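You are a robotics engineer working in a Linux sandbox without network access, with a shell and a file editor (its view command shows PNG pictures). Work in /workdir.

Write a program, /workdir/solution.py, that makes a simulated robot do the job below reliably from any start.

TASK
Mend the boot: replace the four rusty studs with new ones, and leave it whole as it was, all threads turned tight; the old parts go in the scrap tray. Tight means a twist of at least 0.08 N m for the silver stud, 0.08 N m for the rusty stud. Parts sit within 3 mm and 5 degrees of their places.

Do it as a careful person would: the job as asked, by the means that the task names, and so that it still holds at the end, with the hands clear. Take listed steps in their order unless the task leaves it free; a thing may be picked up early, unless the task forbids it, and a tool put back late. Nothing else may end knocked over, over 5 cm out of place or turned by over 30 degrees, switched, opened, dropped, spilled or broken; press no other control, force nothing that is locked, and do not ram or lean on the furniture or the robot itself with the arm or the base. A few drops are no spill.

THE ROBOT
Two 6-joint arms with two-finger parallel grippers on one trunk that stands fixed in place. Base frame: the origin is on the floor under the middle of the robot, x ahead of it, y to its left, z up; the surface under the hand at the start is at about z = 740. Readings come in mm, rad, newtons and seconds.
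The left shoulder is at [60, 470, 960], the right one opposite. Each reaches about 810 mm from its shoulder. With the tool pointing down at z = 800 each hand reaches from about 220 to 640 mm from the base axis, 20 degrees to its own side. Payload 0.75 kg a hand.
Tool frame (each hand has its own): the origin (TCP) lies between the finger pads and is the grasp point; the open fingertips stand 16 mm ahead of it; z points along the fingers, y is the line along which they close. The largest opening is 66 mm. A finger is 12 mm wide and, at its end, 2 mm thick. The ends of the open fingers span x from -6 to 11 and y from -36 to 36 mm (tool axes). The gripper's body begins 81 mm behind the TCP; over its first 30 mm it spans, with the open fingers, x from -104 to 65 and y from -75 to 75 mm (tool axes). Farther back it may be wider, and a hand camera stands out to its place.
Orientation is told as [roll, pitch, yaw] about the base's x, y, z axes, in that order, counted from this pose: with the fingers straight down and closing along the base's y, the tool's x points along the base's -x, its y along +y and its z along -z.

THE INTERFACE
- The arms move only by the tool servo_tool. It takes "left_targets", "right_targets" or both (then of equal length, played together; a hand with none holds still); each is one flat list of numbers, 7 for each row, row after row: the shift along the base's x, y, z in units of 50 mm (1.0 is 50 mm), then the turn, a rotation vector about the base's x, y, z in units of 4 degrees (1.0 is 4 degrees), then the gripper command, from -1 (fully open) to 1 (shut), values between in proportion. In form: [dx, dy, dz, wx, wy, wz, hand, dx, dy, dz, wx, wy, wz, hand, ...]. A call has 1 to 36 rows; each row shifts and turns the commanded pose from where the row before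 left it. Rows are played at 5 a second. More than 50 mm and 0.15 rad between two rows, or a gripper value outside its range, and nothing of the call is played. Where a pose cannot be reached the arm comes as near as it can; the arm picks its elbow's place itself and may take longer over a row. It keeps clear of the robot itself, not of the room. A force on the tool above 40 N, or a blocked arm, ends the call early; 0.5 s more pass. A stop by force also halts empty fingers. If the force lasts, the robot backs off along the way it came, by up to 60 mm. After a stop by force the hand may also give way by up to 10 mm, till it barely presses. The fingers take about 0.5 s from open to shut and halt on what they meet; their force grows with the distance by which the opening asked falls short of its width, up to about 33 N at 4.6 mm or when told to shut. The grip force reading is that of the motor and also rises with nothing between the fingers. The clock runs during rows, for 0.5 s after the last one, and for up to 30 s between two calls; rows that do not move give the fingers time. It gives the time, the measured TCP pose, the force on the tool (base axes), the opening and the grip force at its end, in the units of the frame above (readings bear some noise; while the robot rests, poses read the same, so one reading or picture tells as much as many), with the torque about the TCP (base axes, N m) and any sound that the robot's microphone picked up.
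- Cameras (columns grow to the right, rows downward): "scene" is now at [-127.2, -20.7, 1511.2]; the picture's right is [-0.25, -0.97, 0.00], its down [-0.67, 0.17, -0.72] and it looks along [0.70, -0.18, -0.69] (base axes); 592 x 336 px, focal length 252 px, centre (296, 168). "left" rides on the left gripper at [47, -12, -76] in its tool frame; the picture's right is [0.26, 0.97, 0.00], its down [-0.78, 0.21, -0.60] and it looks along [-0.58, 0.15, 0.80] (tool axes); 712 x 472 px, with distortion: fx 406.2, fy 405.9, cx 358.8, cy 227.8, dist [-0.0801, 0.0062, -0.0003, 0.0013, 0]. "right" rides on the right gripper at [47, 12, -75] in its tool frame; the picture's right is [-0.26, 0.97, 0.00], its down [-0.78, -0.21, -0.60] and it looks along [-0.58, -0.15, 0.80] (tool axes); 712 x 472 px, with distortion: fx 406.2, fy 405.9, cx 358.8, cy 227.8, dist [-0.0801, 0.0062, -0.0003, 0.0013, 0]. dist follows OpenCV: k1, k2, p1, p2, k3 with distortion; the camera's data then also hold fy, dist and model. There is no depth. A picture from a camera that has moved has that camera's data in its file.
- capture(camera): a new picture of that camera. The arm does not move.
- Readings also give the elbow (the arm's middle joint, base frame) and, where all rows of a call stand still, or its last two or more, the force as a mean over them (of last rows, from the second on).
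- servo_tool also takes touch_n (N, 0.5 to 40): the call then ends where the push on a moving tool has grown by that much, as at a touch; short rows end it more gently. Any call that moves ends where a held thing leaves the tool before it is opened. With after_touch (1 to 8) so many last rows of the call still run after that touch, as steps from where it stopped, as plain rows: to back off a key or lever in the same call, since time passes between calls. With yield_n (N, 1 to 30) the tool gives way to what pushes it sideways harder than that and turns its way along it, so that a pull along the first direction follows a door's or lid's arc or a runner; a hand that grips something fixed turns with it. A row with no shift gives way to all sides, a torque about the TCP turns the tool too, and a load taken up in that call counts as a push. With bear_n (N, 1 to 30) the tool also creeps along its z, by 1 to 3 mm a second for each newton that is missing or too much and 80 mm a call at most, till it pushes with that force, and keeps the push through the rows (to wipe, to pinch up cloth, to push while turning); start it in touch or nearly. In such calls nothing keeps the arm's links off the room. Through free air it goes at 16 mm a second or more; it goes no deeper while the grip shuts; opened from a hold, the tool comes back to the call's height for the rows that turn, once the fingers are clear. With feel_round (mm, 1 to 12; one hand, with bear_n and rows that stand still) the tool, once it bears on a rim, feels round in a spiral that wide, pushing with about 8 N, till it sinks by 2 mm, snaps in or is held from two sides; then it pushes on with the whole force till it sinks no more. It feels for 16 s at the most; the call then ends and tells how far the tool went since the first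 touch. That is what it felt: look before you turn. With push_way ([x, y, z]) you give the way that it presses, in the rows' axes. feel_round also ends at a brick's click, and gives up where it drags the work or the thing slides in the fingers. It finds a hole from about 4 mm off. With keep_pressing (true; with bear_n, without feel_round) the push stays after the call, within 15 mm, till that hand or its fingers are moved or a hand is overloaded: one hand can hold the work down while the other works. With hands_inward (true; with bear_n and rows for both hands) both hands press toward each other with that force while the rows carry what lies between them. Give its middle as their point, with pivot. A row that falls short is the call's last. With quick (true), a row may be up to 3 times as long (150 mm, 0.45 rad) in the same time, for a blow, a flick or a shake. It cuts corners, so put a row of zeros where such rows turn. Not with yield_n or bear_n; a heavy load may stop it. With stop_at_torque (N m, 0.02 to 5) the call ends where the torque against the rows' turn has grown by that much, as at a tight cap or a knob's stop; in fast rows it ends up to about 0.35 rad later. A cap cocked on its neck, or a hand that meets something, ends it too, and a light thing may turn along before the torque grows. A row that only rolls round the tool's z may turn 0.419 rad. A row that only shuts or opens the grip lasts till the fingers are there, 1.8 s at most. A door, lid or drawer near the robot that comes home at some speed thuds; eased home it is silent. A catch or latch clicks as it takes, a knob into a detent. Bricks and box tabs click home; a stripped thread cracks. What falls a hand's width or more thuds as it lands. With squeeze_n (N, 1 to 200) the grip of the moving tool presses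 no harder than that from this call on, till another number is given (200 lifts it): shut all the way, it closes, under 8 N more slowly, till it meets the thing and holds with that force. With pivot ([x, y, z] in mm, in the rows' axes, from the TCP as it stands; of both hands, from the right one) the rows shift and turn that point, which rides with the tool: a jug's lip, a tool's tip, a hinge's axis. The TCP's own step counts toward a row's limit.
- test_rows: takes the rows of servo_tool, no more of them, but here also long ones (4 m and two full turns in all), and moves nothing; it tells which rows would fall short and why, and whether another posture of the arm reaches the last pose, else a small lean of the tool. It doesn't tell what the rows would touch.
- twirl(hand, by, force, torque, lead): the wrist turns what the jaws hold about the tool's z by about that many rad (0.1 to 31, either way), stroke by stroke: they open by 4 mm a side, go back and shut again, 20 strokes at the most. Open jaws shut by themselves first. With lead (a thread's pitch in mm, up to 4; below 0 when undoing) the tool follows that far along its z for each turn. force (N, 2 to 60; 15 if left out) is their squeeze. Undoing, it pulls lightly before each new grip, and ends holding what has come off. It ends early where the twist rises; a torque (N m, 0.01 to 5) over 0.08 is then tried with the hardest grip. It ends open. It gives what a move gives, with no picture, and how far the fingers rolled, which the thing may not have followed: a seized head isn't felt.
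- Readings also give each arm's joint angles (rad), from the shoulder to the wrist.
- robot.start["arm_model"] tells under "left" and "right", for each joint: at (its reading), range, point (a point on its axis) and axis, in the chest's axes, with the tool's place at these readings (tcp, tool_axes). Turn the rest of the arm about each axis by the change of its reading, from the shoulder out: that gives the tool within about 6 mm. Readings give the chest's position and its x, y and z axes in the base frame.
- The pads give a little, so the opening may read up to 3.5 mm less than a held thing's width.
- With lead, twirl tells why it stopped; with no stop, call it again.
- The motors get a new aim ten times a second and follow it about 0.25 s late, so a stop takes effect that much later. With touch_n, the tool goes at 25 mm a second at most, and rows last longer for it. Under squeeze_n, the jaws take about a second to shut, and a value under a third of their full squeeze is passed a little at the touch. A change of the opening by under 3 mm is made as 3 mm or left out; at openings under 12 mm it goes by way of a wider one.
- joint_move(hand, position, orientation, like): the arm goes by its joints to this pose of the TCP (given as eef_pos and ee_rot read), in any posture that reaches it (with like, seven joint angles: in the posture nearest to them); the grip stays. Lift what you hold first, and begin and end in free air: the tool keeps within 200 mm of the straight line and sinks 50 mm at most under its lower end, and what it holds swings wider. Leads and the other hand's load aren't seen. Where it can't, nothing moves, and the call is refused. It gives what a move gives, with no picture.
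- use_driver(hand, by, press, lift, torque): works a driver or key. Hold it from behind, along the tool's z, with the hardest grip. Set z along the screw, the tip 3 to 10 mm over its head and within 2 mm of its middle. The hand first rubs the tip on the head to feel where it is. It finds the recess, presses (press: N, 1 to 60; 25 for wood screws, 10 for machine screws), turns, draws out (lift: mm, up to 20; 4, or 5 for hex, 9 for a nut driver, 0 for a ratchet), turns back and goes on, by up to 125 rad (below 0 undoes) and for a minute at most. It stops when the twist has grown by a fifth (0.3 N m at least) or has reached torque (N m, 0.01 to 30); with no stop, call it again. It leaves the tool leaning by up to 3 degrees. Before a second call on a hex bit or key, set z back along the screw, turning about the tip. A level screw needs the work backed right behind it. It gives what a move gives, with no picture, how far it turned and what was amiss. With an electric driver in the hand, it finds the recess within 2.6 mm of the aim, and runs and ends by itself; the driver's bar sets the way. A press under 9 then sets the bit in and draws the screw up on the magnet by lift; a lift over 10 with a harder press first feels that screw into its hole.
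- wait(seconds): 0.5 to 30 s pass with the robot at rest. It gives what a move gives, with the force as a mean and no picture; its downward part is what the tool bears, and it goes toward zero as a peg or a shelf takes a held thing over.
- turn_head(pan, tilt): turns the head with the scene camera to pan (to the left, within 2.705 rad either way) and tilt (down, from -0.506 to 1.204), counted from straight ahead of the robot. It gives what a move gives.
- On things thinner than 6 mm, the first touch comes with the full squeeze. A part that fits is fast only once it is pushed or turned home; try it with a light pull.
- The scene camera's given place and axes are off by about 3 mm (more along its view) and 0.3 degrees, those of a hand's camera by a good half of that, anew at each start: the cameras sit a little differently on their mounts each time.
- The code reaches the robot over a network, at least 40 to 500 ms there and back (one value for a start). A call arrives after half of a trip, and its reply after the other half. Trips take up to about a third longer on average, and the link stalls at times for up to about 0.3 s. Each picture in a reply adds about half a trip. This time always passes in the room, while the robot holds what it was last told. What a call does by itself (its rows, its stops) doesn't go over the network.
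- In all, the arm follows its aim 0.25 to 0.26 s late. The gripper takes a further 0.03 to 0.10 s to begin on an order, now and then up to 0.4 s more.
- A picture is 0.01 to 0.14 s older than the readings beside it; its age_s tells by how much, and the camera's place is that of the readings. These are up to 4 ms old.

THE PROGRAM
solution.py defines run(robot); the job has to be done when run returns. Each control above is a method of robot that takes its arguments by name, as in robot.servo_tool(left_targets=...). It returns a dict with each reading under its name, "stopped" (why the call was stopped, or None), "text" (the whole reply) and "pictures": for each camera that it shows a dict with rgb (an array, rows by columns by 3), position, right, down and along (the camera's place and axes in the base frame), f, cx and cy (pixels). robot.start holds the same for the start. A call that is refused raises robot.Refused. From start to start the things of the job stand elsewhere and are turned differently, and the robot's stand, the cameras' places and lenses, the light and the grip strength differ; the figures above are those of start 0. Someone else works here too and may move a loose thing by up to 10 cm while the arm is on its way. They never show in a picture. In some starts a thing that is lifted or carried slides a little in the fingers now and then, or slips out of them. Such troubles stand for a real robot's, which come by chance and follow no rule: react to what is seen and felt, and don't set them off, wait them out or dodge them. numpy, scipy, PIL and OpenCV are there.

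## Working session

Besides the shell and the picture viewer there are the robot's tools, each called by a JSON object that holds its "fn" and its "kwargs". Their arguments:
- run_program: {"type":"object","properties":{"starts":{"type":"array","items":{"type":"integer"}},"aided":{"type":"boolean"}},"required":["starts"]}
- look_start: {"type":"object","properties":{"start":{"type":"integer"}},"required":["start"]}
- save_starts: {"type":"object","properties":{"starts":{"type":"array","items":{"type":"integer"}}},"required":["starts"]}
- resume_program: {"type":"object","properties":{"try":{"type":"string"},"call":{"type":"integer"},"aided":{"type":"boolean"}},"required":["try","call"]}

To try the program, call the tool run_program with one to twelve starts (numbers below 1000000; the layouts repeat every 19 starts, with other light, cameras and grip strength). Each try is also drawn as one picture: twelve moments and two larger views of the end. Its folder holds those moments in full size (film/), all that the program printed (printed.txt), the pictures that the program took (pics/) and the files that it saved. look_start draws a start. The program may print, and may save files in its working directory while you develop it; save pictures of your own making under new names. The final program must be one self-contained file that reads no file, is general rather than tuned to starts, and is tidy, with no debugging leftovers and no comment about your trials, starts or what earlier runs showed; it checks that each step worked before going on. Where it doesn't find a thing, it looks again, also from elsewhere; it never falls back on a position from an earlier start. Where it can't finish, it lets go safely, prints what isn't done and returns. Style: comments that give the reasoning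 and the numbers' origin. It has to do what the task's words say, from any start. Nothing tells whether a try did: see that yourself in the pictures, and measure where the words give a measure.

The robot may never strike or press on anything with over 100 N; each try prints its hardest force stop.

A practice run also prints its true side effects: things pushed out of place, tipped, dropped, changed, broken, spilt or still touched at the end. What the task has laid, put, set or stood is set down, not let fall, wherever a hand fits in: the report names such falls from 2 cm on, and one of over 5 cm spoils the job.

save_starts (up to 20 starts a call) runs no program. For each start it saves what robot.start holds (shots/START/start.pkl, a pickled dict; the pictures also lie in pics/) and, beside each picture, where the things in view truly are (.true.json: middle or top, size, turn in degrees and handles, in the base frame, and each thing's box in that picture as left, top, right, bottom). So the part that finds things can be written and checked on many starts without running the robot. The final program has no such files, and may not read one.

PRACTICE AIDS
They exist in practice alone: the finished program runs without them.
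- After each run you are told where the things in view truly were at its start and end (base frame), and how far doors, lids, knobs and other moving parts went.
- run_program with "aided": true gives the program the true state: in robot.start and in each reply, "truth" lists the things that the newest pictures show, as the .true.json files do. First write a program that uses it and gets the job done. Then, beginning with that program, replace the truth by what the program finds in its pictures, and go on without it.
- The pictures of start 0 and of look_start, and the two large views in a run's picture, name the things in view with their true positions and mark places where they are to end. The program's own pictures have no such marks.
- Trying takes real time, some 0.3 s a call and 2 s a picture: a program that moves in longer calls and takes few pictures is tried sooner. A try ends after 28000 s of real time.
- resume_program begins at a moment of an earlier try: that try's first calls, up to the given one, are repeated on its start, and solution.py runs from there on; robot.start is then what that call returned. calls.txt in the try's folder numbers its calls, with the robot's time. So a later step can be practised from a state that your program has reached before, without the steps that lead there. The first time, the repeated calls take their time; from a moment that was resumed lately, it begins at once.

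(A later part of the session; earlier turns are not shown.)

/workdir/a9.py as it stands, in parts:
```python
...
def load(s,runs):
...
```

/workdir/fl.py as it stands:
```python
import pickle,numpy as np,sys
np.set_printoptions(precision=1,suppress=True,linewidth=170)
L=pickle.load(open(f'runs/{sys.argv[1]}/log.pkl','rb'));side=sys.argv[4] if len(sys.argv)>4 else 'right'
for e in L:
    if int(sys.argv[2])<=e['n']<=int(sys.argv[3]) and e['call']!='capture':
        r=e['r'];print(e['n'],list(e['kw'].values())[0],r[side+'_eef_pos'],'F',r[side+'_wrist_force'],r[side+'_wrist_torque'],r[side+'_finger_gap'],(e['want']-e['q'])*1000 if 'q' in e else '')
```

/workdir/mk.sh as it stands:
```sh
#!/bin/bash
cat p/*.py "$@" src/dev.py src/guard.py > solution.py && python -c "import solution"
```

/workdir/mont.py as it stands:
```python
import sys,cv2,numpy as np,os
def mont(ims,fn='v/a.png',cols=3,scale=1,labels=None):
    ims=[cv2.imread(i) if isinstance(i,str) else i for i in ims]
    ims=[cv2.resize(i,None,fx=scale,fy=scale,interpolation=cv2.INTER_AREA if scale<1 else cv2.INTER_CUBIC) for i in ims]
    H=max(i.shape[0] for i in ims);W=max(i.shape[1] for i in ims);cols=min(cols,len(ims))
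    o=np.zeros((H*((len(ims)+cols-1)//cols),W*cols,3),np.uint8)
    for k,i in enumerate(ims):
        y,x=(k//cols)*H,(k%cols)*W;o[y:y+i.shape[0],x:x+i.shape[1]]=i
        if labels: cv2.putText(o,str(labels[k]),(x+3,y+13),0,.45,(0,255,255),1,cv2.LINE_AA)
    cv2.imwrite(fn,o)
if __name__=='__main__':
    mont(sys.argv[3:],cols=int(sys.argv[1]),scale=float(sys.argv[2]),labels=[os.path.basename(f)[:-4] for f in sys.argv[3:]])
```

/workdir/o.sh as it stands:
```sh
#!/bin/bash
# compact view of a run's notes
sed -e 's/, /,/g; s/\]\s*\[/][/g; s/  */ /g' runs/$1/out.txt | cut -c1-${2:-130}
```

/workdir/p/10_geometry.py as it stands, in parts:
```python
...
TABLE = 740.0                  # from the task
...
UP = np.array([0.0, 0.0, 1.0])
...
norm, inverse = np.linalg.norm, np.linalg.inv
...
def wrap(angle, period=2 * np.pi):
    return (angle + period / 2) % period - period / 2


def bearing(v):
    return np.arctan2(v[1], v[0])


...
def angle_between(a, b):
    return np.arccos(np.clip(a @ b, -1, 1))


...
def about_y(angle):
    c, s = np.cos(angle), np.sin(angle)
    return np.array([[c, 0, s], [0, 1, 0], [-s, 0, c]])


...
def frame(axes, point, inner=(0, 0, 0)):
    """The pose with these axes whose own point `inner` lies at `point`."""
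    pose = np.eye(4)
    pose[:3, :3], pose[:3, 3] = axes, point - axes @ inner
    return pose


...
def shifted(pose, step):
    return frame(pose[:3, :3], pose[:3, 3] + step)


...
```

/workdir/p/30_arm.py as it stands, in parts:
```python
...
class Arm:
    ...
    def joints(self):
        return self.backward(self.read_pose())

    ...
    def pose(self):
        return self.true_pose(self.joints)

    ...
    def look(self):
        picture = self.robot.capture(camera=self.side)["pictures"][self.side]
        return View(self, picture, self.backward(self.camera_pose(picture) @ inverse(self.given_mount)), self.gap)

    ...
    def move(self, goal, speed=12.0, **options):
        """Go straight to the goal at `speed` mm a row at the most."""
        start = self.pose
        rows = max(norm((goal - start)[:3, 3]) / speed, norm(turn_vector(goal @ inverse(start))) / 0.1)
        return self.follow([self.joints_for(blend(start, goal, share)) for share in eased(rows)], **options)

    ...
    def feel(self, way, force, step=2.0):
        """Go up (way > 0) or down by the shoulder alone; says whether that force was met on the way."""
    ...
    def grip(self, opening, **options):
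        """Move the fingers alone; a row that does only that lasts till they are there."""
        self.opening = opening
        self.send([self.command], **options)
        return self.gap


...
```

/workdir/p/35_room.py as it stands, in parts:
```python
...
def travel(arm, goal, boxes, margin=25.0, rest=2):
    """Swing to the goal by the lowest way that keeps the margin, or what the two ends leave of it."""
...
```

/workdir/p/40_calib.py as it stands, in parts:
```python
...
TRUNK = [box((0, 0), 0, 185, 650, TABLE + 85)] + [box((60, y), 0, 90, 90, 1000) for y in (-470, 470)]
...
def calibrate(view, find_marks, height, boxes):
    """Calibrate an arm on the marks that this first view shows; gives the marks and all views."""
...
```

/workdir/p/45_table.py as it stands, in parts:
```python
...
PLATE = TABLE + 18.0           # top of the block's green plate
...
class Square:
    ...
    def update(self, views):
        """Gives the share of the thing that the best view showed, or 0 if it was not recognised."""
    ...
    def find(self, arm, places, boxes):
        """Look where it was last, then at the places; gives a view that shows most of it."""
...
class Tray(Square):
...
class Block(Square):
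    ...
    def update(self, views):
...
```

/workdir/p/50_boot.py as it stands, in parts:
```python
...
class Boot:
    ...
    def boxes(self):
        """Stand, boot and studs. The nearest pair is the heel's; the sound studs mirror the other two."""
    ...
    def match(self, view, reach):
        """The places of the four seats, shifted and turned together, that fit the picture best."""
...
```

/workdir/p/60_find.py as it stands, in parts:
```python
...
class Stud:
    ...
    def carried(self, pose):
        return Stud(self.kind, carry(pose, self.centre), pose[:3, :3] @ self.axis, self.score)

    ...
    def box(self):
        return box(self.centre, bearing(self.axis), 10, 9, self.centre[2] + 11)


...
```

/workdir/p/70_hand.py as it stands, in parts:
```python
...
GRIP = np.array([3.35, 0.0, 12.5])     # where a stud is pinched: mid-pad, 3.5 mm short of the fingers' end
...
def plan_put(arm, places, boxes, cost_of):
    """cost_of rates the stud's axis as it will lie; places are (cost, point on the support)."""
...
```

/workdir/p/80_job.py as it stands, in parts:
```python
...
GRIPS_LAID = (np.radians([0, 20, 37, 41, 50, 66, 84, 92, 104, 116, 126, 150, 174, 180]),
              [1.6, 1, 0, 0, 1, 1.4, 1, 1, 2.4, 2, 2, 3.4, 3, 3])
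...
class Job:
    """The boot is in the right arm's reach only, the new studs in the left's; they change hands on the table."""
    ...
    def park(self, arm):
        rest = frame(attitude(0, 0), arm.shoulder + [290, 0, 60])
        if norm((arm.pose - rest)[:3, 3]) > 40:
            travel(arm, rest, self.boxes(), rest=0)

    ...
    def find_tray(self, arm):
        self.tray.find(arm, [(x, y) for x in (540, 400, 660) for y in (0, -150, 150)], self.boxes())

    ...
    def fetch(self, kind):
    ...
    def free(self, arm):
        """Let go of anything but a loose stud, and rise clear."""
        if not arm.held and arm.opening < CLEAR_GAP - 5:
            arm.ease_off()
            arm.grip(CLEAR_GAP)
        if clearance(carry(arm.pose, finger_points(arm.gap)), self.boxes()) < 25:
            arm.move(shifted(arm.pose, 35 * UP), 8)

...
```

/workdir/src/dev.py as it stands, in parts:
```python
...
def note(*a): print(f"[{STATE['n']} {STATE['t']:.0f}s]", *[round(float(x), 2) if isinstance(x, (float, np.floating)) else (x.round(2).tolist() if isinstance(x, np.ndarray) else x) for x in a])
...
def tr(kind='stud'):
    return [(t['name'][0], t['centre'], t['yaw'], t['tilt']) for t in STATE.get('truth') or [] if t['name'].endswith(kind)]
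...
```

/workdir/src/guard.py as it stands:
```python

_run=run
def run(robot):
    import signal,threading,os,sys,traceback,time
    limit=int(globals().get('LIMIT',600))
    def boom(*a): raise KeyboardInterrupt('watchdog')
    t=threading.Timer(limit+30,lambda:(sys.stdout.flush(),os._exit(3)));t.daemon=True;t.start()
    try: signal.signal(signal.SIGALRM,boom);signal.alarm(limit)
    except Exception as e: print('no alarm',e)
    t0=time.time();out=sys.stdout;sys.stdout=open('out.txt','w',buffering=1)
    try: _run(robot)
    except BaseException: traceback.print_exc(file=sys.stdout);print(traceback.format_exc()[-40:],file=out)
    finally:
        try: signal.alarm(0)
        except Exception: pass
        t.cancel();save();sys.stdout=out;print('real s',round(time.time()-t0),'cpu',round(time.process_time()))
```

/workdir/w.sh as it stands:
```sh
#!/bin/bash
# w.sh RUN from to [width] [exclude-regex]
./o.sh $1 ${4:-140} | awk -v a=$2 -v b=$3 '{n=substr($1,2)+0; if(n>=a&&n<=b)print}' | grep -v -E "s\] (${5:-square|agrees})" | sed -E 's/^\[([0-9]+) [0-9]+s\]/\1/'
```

View /workdir/v/a.png

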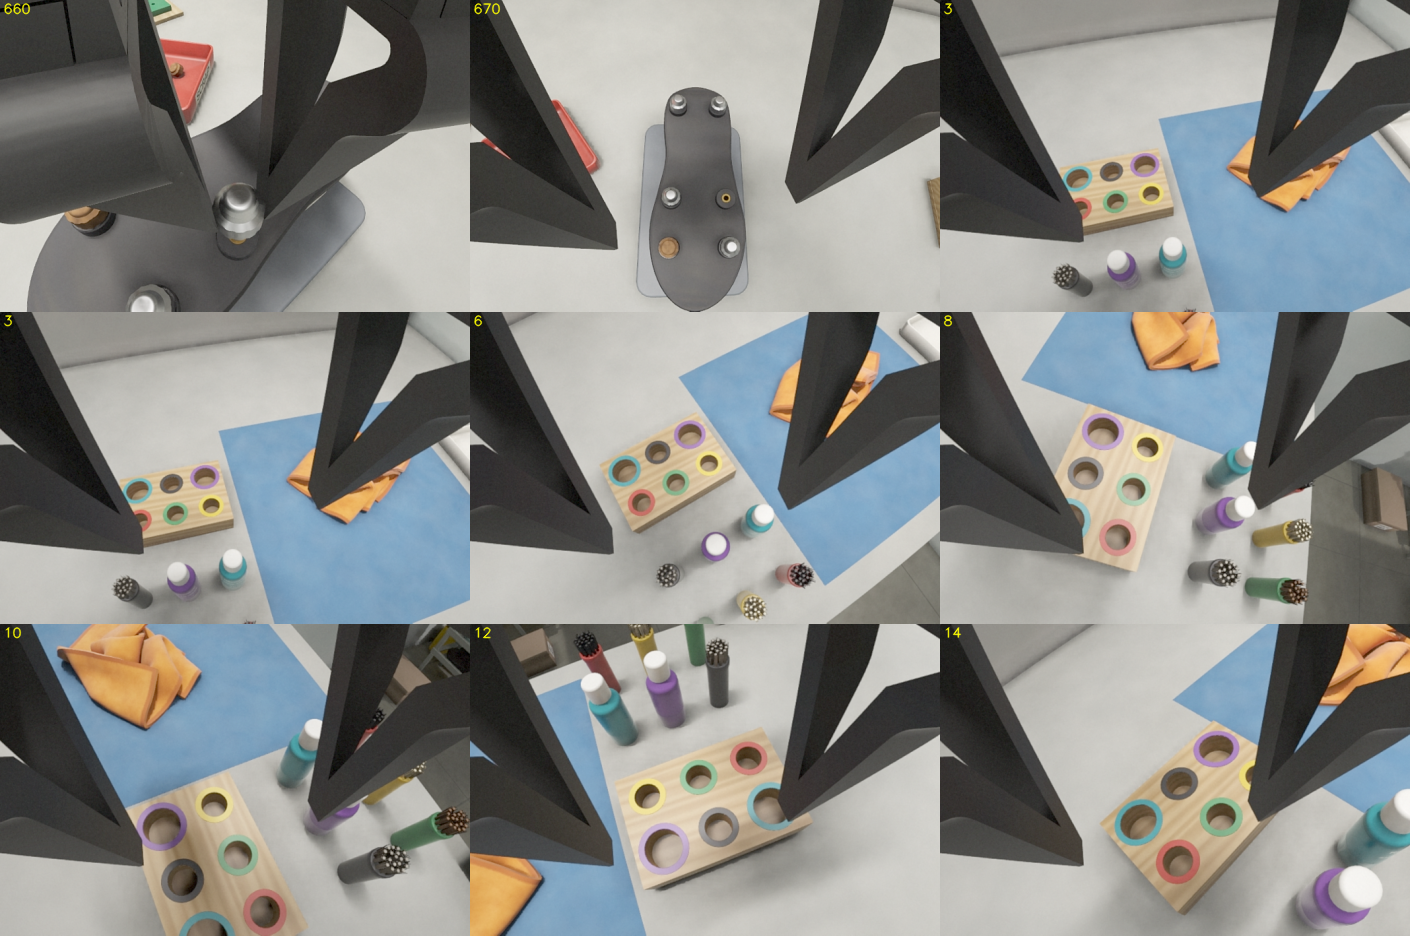

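```bash
cd /workdir && sed -i 's/if(n>=a&&n<=b)/if(n>0\&\&n>=a\&\&n<=b)/' w.sh && ./w.sh 017_start12 170 192 170; python fl.py 017_start12 180 187; ./w.sh 017_start13 280 345 170 'agrees|sight|take|turn|square 50' | sed 's/\.0//g'; python - <<'E'
import pickle
for r,ns in (('017_start12',range(177,193)),('017_start13',range(322,345))):
  L=pickle.load(open(f'/workdir/runs/{r}/log.pkl','rb'))
  for e in L:
    if e['call']=='capture' and e['n'] in ns: print(e['n'],[(t['name'][:3],t['centre'],t['tilt']) for t in e['r']['truth'] if 'stud' in t['name'] and t['centre'][2]<860])
E
```

```text
170 survey right new [320.0,0.0,740.0] 150 [166,168,170] ([320.0,0.0,753.0],89,0.96)
170 pick right new [320.23,0.26,752.8] 88.77 0.96 cost 1.51 axis [0.74,-0.0,-0.68] up [-0.66,0.0,-0.75] ('s',[324,2,749],-90,90)
172 aim [-0.48,0.25,0.0] 1.15 True
175 grip 1.02 16.7 [4.24,0.2,12.49] -0.13
177 in hand [4.24,0.0,12.49][0.74,0.0,-0.68] -> [4.17,-0.24,12.6][0.75,0.01,-0.66] 0.93 16.7 tilt 89.72 ('s',[324,6,774],-89,90)
181 feel 2.0 [0.75,0.76,-0.74] 2.52 16.7
182 feel 4.0 [0.75,0.86,-0.74] 4.35 16.7
182 put right cost 0.07 [319.04,-1.66,752.05] 39.54 178.7 [-0.87,-1.55,3.05] up [0.15,0.0,-0.99]
192 survey right new [320.0,0.0,740.0] 150 [188,190,192]
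180 9 [323.9, 9.0, 765.9] F [-2.5, -4.3, 2.4] [-0.08, 0.12, 0.03] 16.7 [  1.7  -6.9   4.5  -2.1 -15.    0.7]
181 2 [324.6, 9.7, 765.2] F [-2.1, -1.8, 3.3] [0.11, 0.04, -0.05] 16.7 
182 2 [324.6, 9.8, 765.2] F [-0.6, -1.6, 5.1] [-0.04, 0.1, -0.02] 16.7 
183 1 [325.8, 12.7, 770.4] F [-4.4, -6.6, 1.2] [0.08, -0.15, 0.0] 16.7 
184 1 [326.1, 13.0, 771.0] F [-0.5, -0.5, 1.0] [-0.03, 0.03, 0.03] 26.5 
185 8 [326.7, 14.5, 802.3] F [2.9, 3.0, -3.5] [0.05, -0.02, 0.0] 26.5 [ 0.8 -4.4 12.6 -2.5 -7.4 -6. ]
186 7 [280.8, 32.9, 799.6] F [-4.1, -8.9, 0.3] [0.12, 0.0, -0.02] 26.5 [ 2.8  1.4  4.4 -2.8 -5.9 -1.7]
187 1 [280.9, 32.9, 799.6] F [-3.1, -6.4, -0.3] [0.07, 0.03, 0.0] 65.6 
280 STOP servo_tool stopped in row 17 (right hand): the torque grew by the amount asked; the commanded pose is now the measured one
283 approach new [530.78,-125.51,871.92] 583.36 17.76 [-71.62,71.62]
293 STOP servo_tool stopped in row 4 (right hand): the torque grew by the amount asked; the commanded pose is now the measured one
300 square 65 [5938,60.23,1.28] 0.92 1
302 locate [1.13,1.15,1.18,1.19][[2,2],[1,2],[2,1],[1,1]]
302 approach rusty [5452,-168.3,871] 571.2 14.32 [-80.21,80.21]
177 [('sil', [572.0, 36.0, 749.0], 39), ('sil', [324.0, 6.0, 774.0], 90), ('rus', [531.0, -101.0, 753.0], 39), ('gre', [585.0, 110.0, 749.0], 0)]
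179 [('sil', [572.0, 36.0, 749.0], 39), ('sil', [322.0, 3.0, 786.0], 40), ('rus', [531.0, -101.0, 753.0], 39), ('gre', [585.0, 110.0, 749.0], 0)]
188 [('sil', [572.0, 36.0, 749.0], 39), ('sil', [333.0, 3.0, 711.0], 9), ('rus', [531.0, -101.0, 753.0], 39), ('gre', [585.0, 110.0, 749.0], 0)]
190 [('sil', [572.0, 36.0, 749.0], 39), ('sil', [323.0, 1.0, 708.0], 175), ('rus', [531.0, -101.0, 753.0], 39), ('gre', [585.0, 110.0, 749.0], 0)]
192 [('sil', [572.0, 36.0, 749.0], 39), ('sil', [319.0, 8.0, 708.0], 175), ('rus', [531.0, -101.0, 753.0], 39), ('gre', [585.0, 110.0, 749.0], 0)]
323 [('rus', [581.0, 40.0, 753.0], 37), ('gre', [532.0, 217.0, 749.0], 0)]
329 [('rus', [581.0, 40.0, 753.0], 37), ('gre', [532.0, 217.0, 749.0], 0)]
333 [('rus', [581.0, 40.0, 753.0], 37), ('gre', [532.0, 217.0, 749.0], 0)]
337 [('rus', [581.0, 40.0, 753.0], 37), ('gre', [532.0, 217.0, 749.0], 0)]
342 [('rus', [581.0, 40.0, 753.0], 37), ('gre', [532.0, 217.0, 749.0], 0)]
```

```bash
cd /workdir; cat > src/e11.py <<'E'
LIMIT=60
def run(robot):
    for i in range(3):
        r=robot.capture(camera='right');print(r['time_s'],r['right_finger_gap'],[(t['centre'],t['yaw'],t['tilt']) for t in r['truth'] if 'stud' in t['name'] and t['centre'][0]<400])
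        robot.wait(seconds=1)
E
./mk.sh src/e11.py; sed -n 178,190p runs/017_start12/calls.txt
```

```text
178 309.4 s servo_tool
179 309.4 s capture
180 311.9 s servo_tool
181 312.8 s servo_tool
182 313.8 s servo_tool
183 314.6 s servo_tool
184 315.6 s servo_tool
185 317.8 s servo_tool
186 319.7 s servo_tool
187 320.7 s servo_tool
188 320.8 s capture
189 323.2 s servo_tool
190 323.3 s capture
```

{"fn": "resume_program", "kwargs": {"try": "017_start12", "call": 184, "aided": true}}

```text
start 12: the program ran to its end; ended at 316 s after 1 calls; force stops 0; side effects: none; picture: runs/018_start12/film.png
truly, at the start (base frame, mm): football boot middle [486.0, -314.0, 803.0], turned -171.0 degrees; silver stud middle [464.0, -289.0, 871.0], turned -171.0 degrees; silver stud middle [425.0, -352.0, 871.0], turned -171.0 degrees; rusty stud middle [571.0, -278.0, 871.0], turned -171.0 degrees; rusty stud middle [577.0, -323.0, 871.0], turned -171.0 degrees; rusty stud middle [472.0, -344.0, 871.0], turned -171.0 degrees; rusty stud middle [416.0, -295.0, 871.0], turned -171.0 degrees; scrap top [531.0, -92.0, 744.0], turned 42.0 degrees
truly, at the end (base frame, mm): football boot middle [486.0, -314.0, 803.0], turned -171.0 degrees; silver stud middle [464.0, -289.0, 871.0], turned -171.0 degrees; silver stud middle [332.0, 3.0, 730.0], turned -74.0 degrees; scrap tray middle [531.0, -92.0, 755.0], turned 42.0 degrees; green stud block middle [585.0, 110.0, 749.0], turned -90.0 degrees
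         ~^^^^^^^^^^
KeyError: 'time_s'

real s 1 cpu 1
```

```bash
cd /workdir && cat > src/e11.py <<'E'
LIMIT=60
def run(robot):
    def see(t):
        r=robot.capture(camera='right');print(t,[(t['centre'],t['yaw'],t['tilt']) for t in r['truth'] if 'stud' in t['name'] and t['centre'][0]<400])
    see('before')
    r=robot.servo_tool(right_targets=[0,0,0,0,0,0,1-2*26.7/66]);print(r['text'][-200:])
    for i in range(6):
        see(i);robot.wait(seconds=.5)
E
./mk.sh src/e11.py
```

```text
(no output)
```

{"fn": "resume_program", "kwargs": {"try": "017_start12", "call": 183, "aided": true}}

```text
start 12: the program ran to its end; ended at 323 s after 14 calls; force stops 0; side effects: none; picture: runs/019_start12/film.png
truly, at the start (base frame, mm): football boot middle [486.0, -314.0, 803.0], turned -171.0 degrees; silver stud middle [464.0, -289.0, 871.0], turned -171.0 degrees; silver stud middle [425.0, -352.0, 871.0], turned -171.0 degrees; rusty stud middle [571.0, -278.0, 871.0], turned -171.0 degrees; rusty stud middle [577.0, -323.0, 871.0], turned -171.0 degrees; rusty stud middle [472.0, -344.0, 871.0], turned -171.0 degrees; rusty stud middle [416.0, -295.0, 871.0], turned -171.0 degrees; scrap top [531.0, -92.0, 744.0], turned 42.0 degrees
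truly, at the end (base frame, mm): football boot middle [486.0, -314.0, 803.0], turned -171.0 degrees; silver stud middle [464.0, -289.0, 871.0], turned -171.0 degrees; silver stud middle [325.0, 6.0, 749.0], turned -73.0 degrees; scrap tray middle [531.0, -92.0, 755.0], turned 42.0 degrees; green stud block middle [585.0, 110.0, 749.0], turned -90.0 degrees
real s 8 cpu 1
```

```bash
cd /workdir; cat runs/019_start12/out.txt; ls runs/019_start12/pics; python - <<'E'
import cv2,glob,numpy as np
from mont import mont
F=sorted(glob.glob('runs/019_start12/pics/*right.png'))[-7:][:4]
mont([cv2.imread(f)[40:300,210:510][::-1,::-1] for f in F],cols=4,scale=1.1,labels=list(range(4)))
E
```

```text
before [([324.0, 3.0, 754.0], -78.0, 40)]
80.1]
right joints allow a turn about the tool's z of: [2.094, -3.84]
chest position: [-0.0, 0.0, 960.0]
chest axes: [[1.0, 0.0, 0.0], [0.0, 1.0, 0.0], [0.0, 0.0, 1.0]]
head pan, tilt: [-0.023, 0.778]
0 [([325.0, 6.0, 749.0], -73.0, 37)]
1 [([325.0, 6.0, 749.0], -73.0, 37)]
2 [([325.0, 6.0, 749.0], -73.0, 37)]
3 [([325.0, 6.0, 749.0], -73.0, 37)]
4 [([325.0, 6.0, 749.0], -73.0, 37)]
5 [([325.0, 6.0, 749.0], -73.0, 37)]
217_right.json
217_right.png
219_right.json
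219_right.png
221_right.json
221_right.png
223_right.json
223_right.png
226_right.json
226_right.png
228_right.json
228_right.png
230_right.json
230_right.png
```

View /workdir/v/a.png

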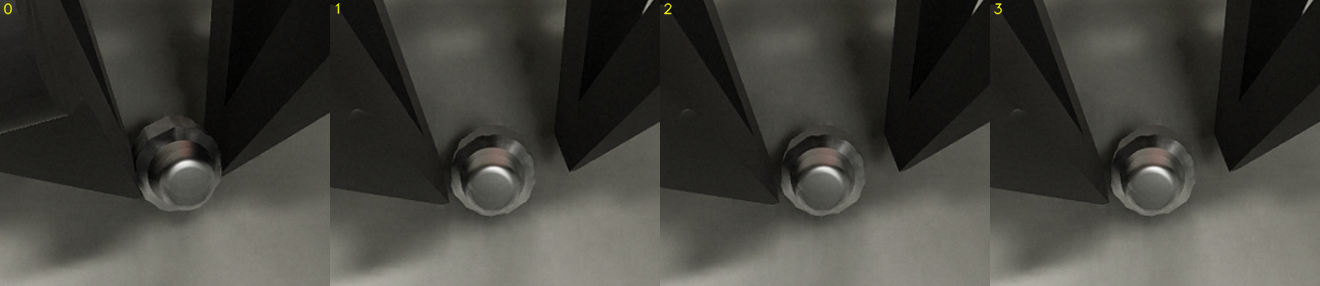

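```bash
cd /workdir && cat > pt.py <<'E'
import re,glob,sys,pickle,numpy as np
rows=[]
for f in sorted(glob.glob(f'runs/{sys.argv[1]}*/out.txt')):
    L={e['n']:e for e in pickle.load(open(f[:-7]+'log.pkl','rb'))};T=open(f).read().split('\n')
    for i,l in enumerate(T):
        m=re.match(r'\[(\d+) \d+s\] put (\w+) cost \S+ \[(.*?)\] (\S+)',l)
        if not m: continue
        n=int(m[1]);side=m[2];c=np.array(eval(m[3]))
        cap=[k for k in range(n,n+14) if k in L and L[k]['call']=='capture'];pre=[k for k in range(n-14,n) if L[k]['call']=='capture']
        if not cap or not pre: continue
        st=lambda k:[t for t in L[k]['r'].get('truth') or [] if t['name'].endswith('stud')]
        p0=min(st(pre[-1]),key=lambda t:np.linalg.norm(np.array(t['centre'])-c-[0,0,40]),default=None)
        if p0 is None: continue
        e=lambda k:np.array(L[k]['r'][side+'_eef_pos'])
        rel=p0['centre']+e(n+1)-e(pre[-1]-1)
        p1=min([t for k in cap for t in st(k)],key=lambda t:np.linalg.norm(np.array(t['centre'])-rel),default=None)
        if p1 is None: continue
        d=p1['centre']-rel
        rows.append((round(float(np.hypot(*d[:2]))),round(float(d[2])),f[5:-8],n,side[0],p0['name'][0],p0['tilt'],p1['tilt']))
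print(len(rows));rows.sort(reverse=True)
for r in rows[:14]: print(*r)
print(np.bincount([r[0] for r in rows[14:]]),np.bincount([max(-r[1],0) for r in rows[14:]]))
E
python pt.py 017; ./w.sh 017_start13 345 400 200 'agrees|sight|take|turn|square 50' | sed 's/\.0\b//g'
```

```text
102
93 -2 017_start16 589 l s 92 90
81 -1 017_start4 167 l s 126 90
76 236 017_start3 520 l r 122 122
25 -2 017_start6 119 r r 34 180
19 0 017_start17 473 r r 11 122
19 0 017_start17 150 r r 12 122
18 0 017_start3 184 l r 22 122
18 0 017_start0 139 r r 15 122
17 -1 017_start7 137 r r 13 122
16 1 017_start3 758 r r 18 122
16 0 017_start17 730 r r 25 116
16 -4 017_start4 225 r s 37 122
15 -3 017_start16 621 l s 38 122
15 -7 017_start13 381 r r 26 122
[11 42 16  9  3  1  0  1  1  2  0  0  0  2] [46 22  6  6  3  3  0  1  0  0  0  0  0  0  0  0  0  0  0  0  0  0  0  0
  0  0  0  0  0  0  0  0  0  0  0  0  0  0  0  0  0  0  0  1]
371 feel 2 [1.65,1.01,4.44] -2.41 16.8
376 feel 2 [1.72,0.55,-1.43] 0.48 16.8
377 feel 4 [1.85,-0.69,-4.45] 1.59 16.8
378 feel 6 [1.76,-0.8,-4.75] 0.82 16.8
379 feel 8 [1.46,-1.8,-6.57] 2.09 16.8
380 feel 10 [1.67,-2,-6.77] 2.08 16.8
381 feel 12 [2.01,-2.11,-6.83] 3.69 16.8
381 put right cost 2.98 [562.6,32.77,754.2] 25.61 -159.67 [0.71,0.67,0.66] up [-0.6,-0.2,-0.77]
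389 square 65 [592.64,59.22,1.22] 0.95 1
389 survey right rusty [593,60,740] 190 [387,389] ([572,60,753],36,1.08)
395 square 65 [592.6,60.42,1.24] 0.96 1
395 survey right rusty [593,59,740] 190 [391,393,395] ([573,60,753],36,0.91)
```

```bash
cd /workdir && cat > src/e12.py <<'E'
LIMIT=1000
def run(robot):
    J=Job(robot);A=J.left;rng=np.random.default_rng(int(abs(A.joints.sum())*1e5))
    J.park(J.right)
    J.boxes=lambda:TRUNK+J.tray.boxes()+J.block.boxes()+[box((550,-330),0,250,250,885)]
    J.nearer_arm=lambda p:A
    bx=J.boxes()+[box((550,200),0,330,400,Tray.RIM)]
    view=J.block.find(A,[(x,y) for x in (550,400) for y in (180,380,0)],bx)
    views=calibrate(view,plate_holes,PLATE,bx)[1];J.block.label[:]=0;J.block.update(views)
    if J.tray.update(views)<.8: J.find_tray(A)
    gone=[]
    def truth(p):
        A.look();T=[t for t in tr() if t[1][0]<420 and all(norm(np.array(t[1][:2])-g[:2])>25 or t[1][2]>740 for g in gone)]
        return min(T,key=lambda t:norm(np.array(t[1])-p)) if T else None
    for k in range(4):
        try:
            J.fetch('new');place=np.array([320,60.+70*k,TABLE]);way=np.pi if k%2==0 else 2.4
            plan=plan_put(A,[(0,place)],J.boxes(),lambda a:np.interp(angle_between(a,UP),*GRIPS_LAID)+.25*abs(wrap(bearing(a)-way)))
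            travel(A,shifted(plan[1],30*UP),J.boxes());c=A.held.carried(A.pose).centre;off=c-truth(c)[1]
            A.move(shifted(plan[1],6*UP),6);A.feel(-14,3.5);A.held=None;A.grip(30);R=A.pose[:3,:3]
            A.move(shifted(A.pose,25*UP));t=truth(c);miss=1
            for i in range(250):
                if t is None or t[1][2]<742: note('EVENT',t);gone.append(np.array(t[1] if t else [0,0,0]));break
                c=np.array(t[1])+off;P=frame(R,c,GRIP)
                if not 270<c[0]<420: note('AWAY',t);break
                if miss or norm((P-A.pose)[:2,3])>5: A.move(shifted(A.pose,20*UP),rest=0);A.move(shifted(P,20*UP),rest=0)
                A.move(P,4)
                if A.grip(0,squeeze_n=200)<12:
                    A.grip(30);miss+=1;t=truth(c)
                    if miss>4: break
                    continue
                miss=0;drop,soft=rng.integers(2,size=2);back=np.clip((place-c)*[1,1,0],-4,4)
                Q=frame(R@about_y(rng.normal()*.06),c+back,GRIP)
                A.move(shifted(Q,5*UP),6,rest=0)
                if not drop: A.move(shifted(Q,-3*UP),6,learn=0)
                F=A.push
                if soft: A.grip(0,squeeze_n=2);A.grip(21)
                A.grip(27);t0=t;t=truth(c)
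                note('CYCLE',k,drop,soft,F,t0[3],t and t[3],t and (np.array(t[1])+off-c-back).round())
            A.move(shifted(A.pose,40*UP))
        except Mishap as m: note('MISHAP',m);A.held=None;J.free(A)
E
./mk.sh src/e12.py
```

```text
(no output)
```

{"fn": "run_program", "kwargs": {"starts": [0,4,6,8,12,15,16,17,31,34], "aided": true}}

```text
start 0: the program ran to its end; ended at 63 s after 33 calls; force stops 0; side effects: none; picture: runs/020_start0/film.png
truly, at the start (base frame, mm): football boot middle [573.0, -343.0, 803.0], turned -172.0 degrees; silver stud middle [702.0, 125.0, 750.0], turned 106.0 degrees; silver stud middle [522.0, 102.0, 758.0], turned -76.0 degrees; silver stud middle [551.0, -318.0, 871.0], turned -172.0 degrees; silver stud middle [696.0, 189.0, 750.0], turned 131.0 degrees; silver stud middle [511.0, -381.0, 871.0], turned -172.0 degrees; rusty stud middle [658.0, -308.0, 871.0], turned -172.0 degrees; rusty stud middle [664.0, -353.0, 871.0], turned -172.0 degrees; rusty stud middle [559.0, -373.0, 871.0], turned -172.0 degrees; rusty stud middle [503.0, -323.0, 871.0], turned -172.0 degrees; scrap top [595.0, -50.0, 744.0], turned -31.0 degrees; scrap tray middle [595.0, -50.0, 755.0], turned -31.0 degrees; green stud block middle [585.0, 160.0, 749.0], turned -90.0 degrees
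truly, at the end (base frame, mm): football boot middle [573.0, -343.0, 803.0], turned -172.0 degrees; silver stud middle [702.0, 125.0, 750.0], turned 106.0 degrees; silver stud middle [696.0, 189.0, 750.0], turned 131.0 degrees; silver stud middle [511.0, -381.0, 871.0], turned -172.0 degrees; rusty stud middle [664.0, -353.0, 871.0], turned -172.0 degrees; rusty stud middle [559.0, -373.0, 871.0], turned -172.0 degrees; scrap top [595.0, -50.0, 744.0], turned -31.0 degrees; green stud block middle [585.0, 160.0, 749.0], turned -90.0 degrees; scrap tray middle [595.0, -50.0, 755.0], turned -31.0 degrees
neType' object has no attribute 'seats'

real s 74 cpu 14

start 4: the program ran to its end; ended at 53 s after 33 calls; force stops 0; side effects: none; picture: runs/020_start4/film.png
truly, at the start (base frame, mm): football boot middle [525.0, -294.0, 803.0], turned -177.0 degrees; silver stud middle [610.0, 272.0, 750.0], turned -163.0 degrees; silver stud middle [505.0, 185.0, 750.0], turned 162.0 degrees; silver stud middle [506.0, -268.0, 871.0], turned -177.0 degrees; silver stud middle [520.0, 135.0, 758.0], turned -19.0 degrees; silver stud middle [688.0, 137.0, 749.0], turned -83.0 degrees; silver stud middle [461.0, -327.0, 871.0], turned -177.0 degrees; rusty stud middle [613.0, -266.0, 871.0], turned -177.0 degrees; rusty stud middle [616.0, -312.0, 871.0], turned -177.0 degrees; rusty stud middle [509.0, -323.0, 871.0], turned -177.0 degrees; rusty stud middle [457.0, -269.0, 871.0], turned -177.0 degrees; scrap top [619.0, -75.0, 744.0], turned 6.0 degrees
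truly, at the end (base frame, mm): football boot middle [525.0, -294.0, 803.0], turned -177.0 degrees; silver stud middle [610.0, 272.0, 750.0], turned -163.0 degrees; silver stud middle [505.0, 185.0, 750.0], turned 162.0 degrees; silver stud middle [520.0, 135.0, 758.0], turned -19.0 degrees; silver stud middle [688.0, 137.0, 749.0], turned -83.0 degrees; silver stud middle [461.0, -327.0, 871.0], turned -177.0 degrees; rusty stud middle [457.0, -269.0, 871.0], turned -177.0 degrees; scrap top [619.0, -75.0, 744.0], turned 6.0 degrees; green stud block middle [585.0, 160.0, 749.0], turned -90.0 degrees; scrap tray middle [619.0, -75.0, 755.0], turned 6.0 degrees
neType' object has no attribute 'seats'

real s 82 cpu 15

start 6: the program ran to its end; ended at 58 s after 33 calls; force stops 0; side effects: none; picture: runs/020_start6/film.png
truly, at the start (base frame, mm): football boot middle [494.0, -272.0, 803.0], turned -143.0 degrees; silver stud middle [521.0, 72.0, 749.0], turned -3.0 degrees; silver stud middle [413.0, 175.0, 749.0], turned -119.0 degrees; silver stud middle [463.0, -260.0, 871.0], turned -143.0 degrees; silver stud middle [558.0, 127.0, 762.0], turned -95.0 degrees; silver stud middle [458.0, -335.0, 871.0], turned -143.0 degrees; rusty stud middle [552.0, -201.0, 871.0], turned -143.0 degrees; rusty stud middle [579.0, -237.0, 871.0], turned -143.0 degrees; rusty stud middle [496.0, -305.0, 871.0], turned -143.0 degrees; rusty stud middle [423.0, -289.0, 871.0], turned -143.0 degrees; scrap top [517.0, -6.0, 744.0], turned -90.0 degrees; scrap tray middle [517.0, -6.0, 755.0], turned -90.0 degrees; green stud block middle [528.0, 157.0, 749.0], turned -95.0 degrees
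truly, at the end (base frame, mm): football boot middle [494.0, -272.0, 803.0], turned -143.0 degrees; silver stud middle [413.0, 175.0, 749.0], turned -119.0 degrees; silver stud middle [463.0, -260.0, 871.0], turned -143.0 degrees; silver stud middle [461.0, 253.0, 750.0], turned -100.0 degrees; silver stud middle [458.0, -335.0, 871.0], turned -143.0 degrees; rusty stud middle [579.0, -237.0, 871.0], turned -143.0 degrees; rusty stud middle [423.0, -289.0, 871.0], turned -143.0 degrees; scrap top [517.0, -6.0, 744.0], turned -90.0 degrees; green stud block middle [528.0, 157.0, 749.0], turned -95.0 degrees; scrap tray middle [517.0, -6.0, 755.0], turned -90.0 degrees
neType' object has no attribute 'seats'

real s 84 cpu 16

start 8: the program ran to its end; ended at 55 s after 31 calls; force stops 0; side effects: none; picture: runs/020_start8/film.png
truly, at the start (base frame, mm): football boot middle [474.0, -282.0, 803.0], turned 180.0 degrees; silver stud middle [659.0, 64.0, 749.0], turned 116.0 degrees; silver stud middle [662.0, 165.0, 749.0], turned -95.0 degrees; silver stud middle [457.0, -254.0, 871.0], turned 180.0 degrees; silver stud middle [571.0, 29.0, 750.0], turned 133.0 degrees; silver stud middle [409.0, 112.0, 749.0], turned -139.0 degrees; silver stud middle [408.0, -310.0, 871.0], turned 180.0 degrees; rusty stud middle [564.0, -259.0, 871.0], turned 180.0 degrees; rusty stud middle [563.0, -305.0, 871.0], turned 180.0 degrees; rusty stud middle [456.0, -310.0, 871.0], turned 180.0 degrees; rusty stud middle [408.0, -252.0, 871.0], turned 180.0 degrees; scrap top [571.0, -71.0, 744.0], turned 114.0 degrees; green stud block middle [535.0, 110.0, 749.0], turned -90.0 degrees; scrap tray middle [571.0, -71.0, 755.0], turned 114.0 degrees
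truly, at the end (base frame, mm): football boot middle [474.0, -282.0, 803.0], turned 180.0 degrees; silver stud middle [659.0, 64.0, 749.0], turned 116.0 degrees; silver stud middle [662.0, 165.0, 749.0], turned -95.0 degrees; silver stud middle [457.0, -254.0, 871.0], turned 180.0 degrees; silver stud middle [408.0, -310.0, 871.0], turned 180.0 degrees; rusty stud middle [456.0, -310.0, 871.0], turned 180.0 degrees; rusty stud middle [408.0, -252.0, 871.0], turned 180.0 degrees; scrap top [571.0, -71.0, 744.0], turned 114.0 degrees; green stud block middle [535.0, 110.0, 749.0], turned -90.0 degrees; scrap tray middle [571.0, -71.0, 755.0], turned 114.0 degrees
neType' object has no attribute 'seats'

real s 81 cpu 14

start 12: the program ran to its end; ended at 58 s after 33 calls; force stops 0; side effects: none; picture: runs/020_start12/film.png
truly, at the start (base frame, mm): football boot middle [486.0, -314.0, 803.0], turned -171.0 degrees; silver stud middle [464.0, -289.0, 871.0], turned -171.0 degrees; silver stud middle [425.0, -352.0, 871.0], turned -171.0 degrees; rusty stud middle [571.0, -278.0, 871.0], turned -171.0 degrees; rusty stud middle [577.0, -323.0, 871.0], turned -171.0 degrees; rusty stud middle [472.0, -344.0, 871.0], turned -171.0 degrees; rusty stud middle [416.0, -295.0, 871.0], turned -171.0 degrees; scrap top [531.0, -92.0, 744.0], turned 42.0 degrees
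truly, at the end (base frame, mm): football boot middle [486.0, -314.0, 803.0], turned -171.0 degrees; silver stud middle [572.0, 36.0, 749.0], turned -143.0 degrees; silver stud middle [464.0, -289.0, 871.0], turned -171.0 degrees; silver stud middle [679.0, 94.0, 750.0], turned -110.0 degrees; silver stud middle [425.0, -352.0, 871.0], turned -171.0 degrees; rusty stud middle [571.0, -278.0, 871.0], turned -171.0 degrees; rusty stud middle [472.0, -344.0, 871.0], turned -171.0 degrees; rusty stud middle [416.0, -295.0, 871.0], turned -171.0 degrees; scrap top [531.0, -92.0, 744.0], turned 42.0 degrees; green stud block middle [585.0, 110.0, 749.0], turned -90.0 degrees; scrap tray middle [531.0, -92.0, 755.0], turned 42.0 degrees
neType' object has no attribute 'seats'

real s 79 cpu 14

start 15: the program ran to its end; ended at 62 s after 33 calls; force stops 0; side effects: none; picture: runs/020_start15/film.png
truly, at the start (base frame, mm): football boot middle [588.0, -245.0, 803.0], turned 168.0 degrees; silver stud middle [442.0, 226.0, 749.0], turned -79.0 degrees; silver stud middle [632.0, 264.0, 750.0], turned -98.0 degrees; silver stud middle [507.0, 103.0, 750.0], turned 106.0 degrees; silver stud middle [544.0, 275.0, 758.0], turned 91.0 degrees; scrap top [470.0, 15.0, 744.0], turned -62.0 degrees; scrap tray middle [470.0, 15.0, 755.0], turned -62.0 degrees; green stud block middle [539.0, 211.0, 749.0], turned -81.0 degrees
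truly, at the end (base frame, mm): football boot middle [588.0, -245.0, 803.0], turned 168.0 degrees; silver stud middle [442.0, 226.0, 749.0], turned -79.0 degrees; silver stud middle [632.0, 264.0, 750.0], turned -98.0 degrees; silver stud middle [577.0, -214.0, 871.0], turned 168.0 degrees; silver stud middle [507.0, 103.0, 750.0], turned 106.0 degrees; silver stud middle [544.0, 275.0, 758.0], turned 91.0 degrees; rusty stud middle [565.0, -269.0, 871.0], turned 168.0 degrees; scrap top [470.0, 15.0, 744.0], turned -62.0 degrees; green stud block middle [539.0, 211.0, 749.0], turned -81.0 degrees; scrap tray middle [470.0, 15.0, 755.0], turned -62.0 degrees
neType' object has no attribute 'seats'

real s 77 cpu 13

start 16: the program ran to its end; ended at 59 s after 33 calls; force stops 0; side effects: none; picture: runs/020_start16/film.png
truly, at the start (base frame, mm): football boot middle [600.0, -252.0, 803.0], turned -152.0 degrees; silver stud middle [455.0, 105.0, 750.0], turned 120.0 degrees; silver stud middle [571.0, -235.0, 871.0], turned -152.0 degrees; silver stud middle [515.0, 103.0, 750.0], turned -112.0 degrees; scrap top [571.0, 16.0, 744.0], turned -94.0 degrees; scrap tray middle [571.0, 16.0, 755.0], turned -94.0 degrees; green stud block middle [527.0, 212.0, 749.0], turned -91.0 degrees
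truly, at the end (base frame, mm): football boot middle [600.0, -252.0, 803.0], turned -152.0 degrees; silver stud middle [448.0, 253.0, 749.0], turned 16.0 degrees; silver stud middle [571.0, -235.0, 871.0], turned -152.0 degrees; silver stud middle [501.0, 338.0, 749.0], turned 173.0 degrees; rusty stud middle [668.0, -190.0, 871.0], turned -152.0 degrees; scrap top [571.0, 16.0, 744.0], turned -94.0 degrees; green stud block middle [527.0, 212.0, 749.0], turned -91.0 degrees; scrap tray middle [571.0, 16.0, 755.0], turned -94.0 degrees
neType' object has no attribute 'seats'

real s 71 cpu 12

start 17: the program ran to its end; ended at 55 s after 33 calls; force stops 0; side effects: none; picture: runs/020_start17/film.png
truly, at the start (base frame, mm): football boot middle [580.0, -276.0, 803.0], turned -161.0 degrees; silver stud middle [586.0, 214.0, 758.0], turned 180.0 degrees; silver stud middle [542.0, 224.0, 750.0], turned -142.0 degrees; silver stud middle [554.0, -255.0, 871.0], turned -161.0 degrees; silver stud middle [583.0, 87.0, 758.0], turned -83.0 degrees; silver stud middle [485.0, 174.0, 758.0], turned 40.0 degrees; silver stud middle [526.0, -324.0, 871.0], turned -161.0 degrees; rusty stud middle [657.0, -225.0, 871.0], turned -161.0 degrees; rusty stud middle [672.0, -269.0, 871.0], turned -161.0 degrees; rusty stud middle [572.0, -308.0, 871.0], turned -161.0 degrees; rusty stud middle [508.0, -269.0, 871.0], turned -161.0 degrees; scrap top [595.0, -38.0, 744.0], turned -26.0 degrees; green stud block middle [541.0, 149.0, 749.0], turned -89.0 degrees; scrap tray middle [595.0, -38.0, 755.0], turned -26.0 degrees
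truly, at the end (base frame, mm): football boot middle [580.0, -276.0, 803.0], turned -161.0 degrees; silver stud middle [586.0, 214.0, 758.0], turned 180.0 degrees; silver stud middle [542.0, 224.0, 750.0], turned -142.0 degrees; silver stud middle [554.0, -255.0, 871.0], turned -161.0 degrees; silver stud middle [583.0, 87.0, 758.0], turned -83.0 degrees; silver stud middle [526.0, -324.0, 871.0], turned -161.0 degrees; scrap top [595.0, -38.0, 744.0], turned -26.0 degrees; green stud block middle [541.0, 149.0, 749.0], turned -89.0 degrees; scrap tray middle [595.0, -38.0, 755.0], turned -26.0 degrees
neType' object has no attribute 'seats'

real s 84 cpu 17

start 31: the program ran to its end; ended at 57 s after 33 calls; force stops 0; side effects: none; picture: runs/020_start31/film.png
truly, at the start (base frame, mm): football boot middle [486.0, -314.0, 803.0], turned -171.0 degrees; silver stud middle [572.0, 36.0, 749.0], turned -143.0 degrees; silver stud middle [560.0, 222.0, 749.0], turned -153.0 degrees; silver stud middle [679.0, 94.0, 750.0], turned -110.0 degrees; silver stud middle [647.0, 161.0, 757.0], turned -75.0 degrees; silver stud middle [425.0, -352.0, 871.0], turned -171.0 degrees; rusty stud middle [571.0, -278.0, 871.0], turned -171.0 degrees; rusty stud middle [577.0, -323.0, 871.0], turned -171.0 degrees; rusty stud middle [472.0, -344.0, 871.0], turned -171.0 degrees; rusty stud middle [416.0, -295.0, 871.0], turned -171.0 degrees; scrap top [531.0, -92.0, 744.0], turned 42.0 degrees; scrap tray middle [531.0, -92.0, 755.0], turned 42.0 degrees; green stud block middle [585.0, 110.0, 749.0], turned -90.0 degrees
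truly, at the end (base frame, mm): football boot middle [486.0, -314.0, 803.0], turned -171.0 degrees; silver stud middle [572.0, 36.0, 749.0], turned -143.0 degrees; silver stud middle [679.0, 94.0, 750.0], turned -110.0 degrees; rusty stud middle [416.0, -295.0, 871.0], turned -171.0 degrees; scrap top [531.0, -92.0, 744.0], turned 42.0 degrees; green stud block middle [585.0, 110.0, 749.0], turned -90.0 degrees; scrap tray middle [531.0, -92.0, 755.0], turned 42.0 degrees
neType' object has no attribute 'seats'

real s 79 cpu 15

start 34: the program ran to its end; ended at 55 s after 33 calls; force stops 0; side effects: none; picture: runs/020_start34/film.png
truly, at the start (base frame, mm): football boot middle [588.0, -245.0, 803.0], turned 168.0 degrees; silver stud middle [442.0, 226.0, 749.0], turned -79.0 degrees; silver stud middle [632.0, 264.0, 750.0], turned -98.0 degrees; silver stud middle [577.0, -214.0, 871.0], turned 168.0 degrees; silver stud middle [507.0, 103.0, 750.0], turned 106.0 degrees; silver stud middle [544.0, 275.0, 758.0], turned 91.0 degrees; silver stud middle [518.0, -260.0, 871.0], turned 168.0 degrees; rusty stud middle [680.0, -240.0, 871.0], turned 168.0 degrees; rusty stud middle [671.0, -285.0, 871.0], turned 168.0 degrees; rusty stud middle [565.0, -269.0, 871.0], turned 168.0 degrees; rusty stud middle [529.0, -203.0, 871.0], turned 168.0 degrees; scrap top [470.0, 15.0, 744.0], turned -62.0 degrees; scrap tray middle [470.0, 15.0, 755.0], turned -62.0 degrees; green stud block middle [539.0, 211.0, 749.0], turned -81.0 degrees
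truly, at the end (base frame, mm): football boot middle [588.0, -245.0, 803.0], turned 168.0 degrees; silver stud middle [442.0, 226.0, 749.0], turned -79.0 degrees; silver stud middle [632.0, 264.0, 750.0], turned -98.0 degrees; silver stud middle [577.0, -214.0, 871.0], turned 168.0 degrees; silver stud middle [507.0, 103.0, 750.0], turned 106.0 degrees; silver stud middle [544.0, 275.0, 758.0], turned 91.0 degrees; scrap top [470.0, 15.0, 744.0], turned -62.0 degrees; green stud block middle [539.0, 211.0, 749.0], turned -81.0 degrees; scrap tray middle [470.0, 15.0, 755.0], turned -62.0 degrees
neType' object has no attribute 'seats'

real s 78 cpu 14
```

```bash
cd /workdir; for d in runs/020*; do echo $d $(grep -c CYCLE $d/out.txt); grep -B1 -E "EVENT|AWAY|MISHAP" $d/out.txt | cut -c1-100 | grep -v '^--'; done
```

```text
runs/020_start0 0
runs/020_start12 0
runs/020_start15 0
runs/020_start16 0
runs/020_start17 0
runs/020_start31 0
runs/020_start34 0
runs/020_start4 0
runs/020_start6 0
runs/020_start8 0
```

```bash
cd /workdir; sed -i 's/    J.nearer_arm=lambda p:A/    J.nearer_arm=lambda p:A;J.seats=lambda k:[type("S",(),{"plan":lambda s:-UP})()]/; s/^LIMIT=.*/LIMIT=300/' src/e12.py && ./mk.sh src/e12.py
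```

```text
(no output)
```

{"fn": "run_program", "kwargs": {"starts": [16], "aided": true}}

```text
start 16: the program ran to its end; ended at 445 s after 335 calls; force stops 0; side effects: none; picture: runs/021_start16/film.png
truly, at the start (base frame, mm): football boot middle [600.0, -252.0, 803.0], turned -152.0 degrees; silver stud middle [455.0, 105.0, 750.0], turned 120.0 degrees; silver stud middle [571.0, -235.0, 871.0], turned -152.0 degrees; silver stud middle [515.0, 103.0, 750.0], turned -112.0 degrees; scrap top [571.0, 16.0, 744.0], turned -94.0 degrees; scrap tray middle [571.0, 16.0, 755.0], turned -94.0 degrees; green stud block middle [527.0, 212.0, 749.0], turned -91.0 degrees
truly, at the end (base frame, mm): football boot middle [600.0, -252.0, 803.0], turned -152.0 degrees; silver stud middle [571.0, -235.0, 871.0], turned -152.0 degrees; silver stud middle [310.0, 48.0, 750.0], turned -59.0 degrees; rusty stud middle [668.0, -190.0, 871.0], turned -152.0 degrees; scrap top [571.0, 16.0, 744.0], turned -94.0 degrees; scrap tray middle [571.0, 16.0, 755.0], turned -94.0 degrees; green stud block middle [527.0, 212.0, 749.0], turned -91.0 degrees
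^^^^^^^^^^^
KeyboardInterrupt: watchdog

real s 300 cpu 15
```

```bash
cd /workdir; ./o.sh 021_start16 | grep -E "CYCLE|EVENT|AWAY|MISHAP|Error" | head -30
```

```text
[60 101s] CYCLE 0 0 1 6.49 37 39 [0.0,-0.0,0.0]
[65 107s] CYCLE 0 1 0 -0.98 39 122 [-14.0,-0.0,1.0]
[74 119s] CYCLE 0 1 1 -0.53 122 121 [0.0,-1.0,0.0]
[82 129s] CYCLE 0 0 1 6.93 121 121 [0.0,1.0,0.0]
[89 137s] CYCLE 0 1 1 -1.51 121 121 [-3.0,3.0,0.0]
[99 151s] CYCLE 0 0 1 5.62 121 121 [1.0,1.0,0.0]
[107 161s] CYCLE 0 0 1 2.18 121 121 [1.0,1.0,0.0]
[113 168s] CYCLE 0 0 0 3.1 121 121 [-1.0,-1.0,0.0]
[120 176s] CYCLE 0 1 1 -0.03 121 122 [4.0,-0.0,0.0]
[128 186s] CYCLE 0 0 1 4.28 122 121 [1.0,-2.0,0.0]
[133 191s] CYCLE 0 1 0 -0.44 121 122 [-1.0,3.0,0.0]
[140 200s] CYCLE 0 1 1 0.36 122 121 [-7.0,1.0,0.0]
[149 212s] CYCLE 0 1 1 -0.51 121 122 [-16.0,-0.0,0.0]
[157 223s] CYCLE 0 0 0 2.19 122 122 [-4.0,-2.0,0.0]
[163 230s] CYCLE 0 0 0 3.9 122 121 [1.0,2.0,0.0]
[170 239s] CYCLE 0 1 1 -0.66 121 121 [-2.0,1.0,0.0]
[177 247s] CYCLE 0 1 1 -1.6 121 90 [-11.0,-1.0,-1.0]
[184 256s] CYCLE 0 1 0 -1.47 90 122 [4.0,-1.0,1.0]
[190 264s] CYCLE 0 0 0 4.64 122 121 [-4.0,-7.0,0.0]
[200 278s] CYCLE 0 0 1 6.9 121 121 [0.0,2.0,0.0]
[206 285s] CYCLE 0 0 0 4.04 121 121 [1.0,-0.0,0.0]
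[214 295s] CYCLE 0 0 1 11.8 121 121 [-1.0,1.0,0.0]
[222 305s] CYCLE 0 0 1 5.96 121 121 [1.0,1.0,0.0]
[229 313s] CYCLE 0 1 1 -0.26 121 121 [0.0,-4.0,0.0]
[235 320s] CYCLE 0 0 0 8.48 121 121 [1.0,0.0,0.0]
[240 326s] CYCLE 0 1 0 -1.57 121 121 [3.0,-5.0,0.0]
[247 334s] CYCLE 0 1 1 -1.12 121 121 [1.0,1.0,0.0]
[253 342s] CYCLE 0 0 0 6.72 121 121 [2.0,-3.0,0.0]
[261 353s] CYCLE 0 0 0 14.87 121 121 [-7.0,5.0,0.0]
[271 367s] CYCLE 0 0 1 1.91 121 121 [2.0,-2.0,0.0]
```

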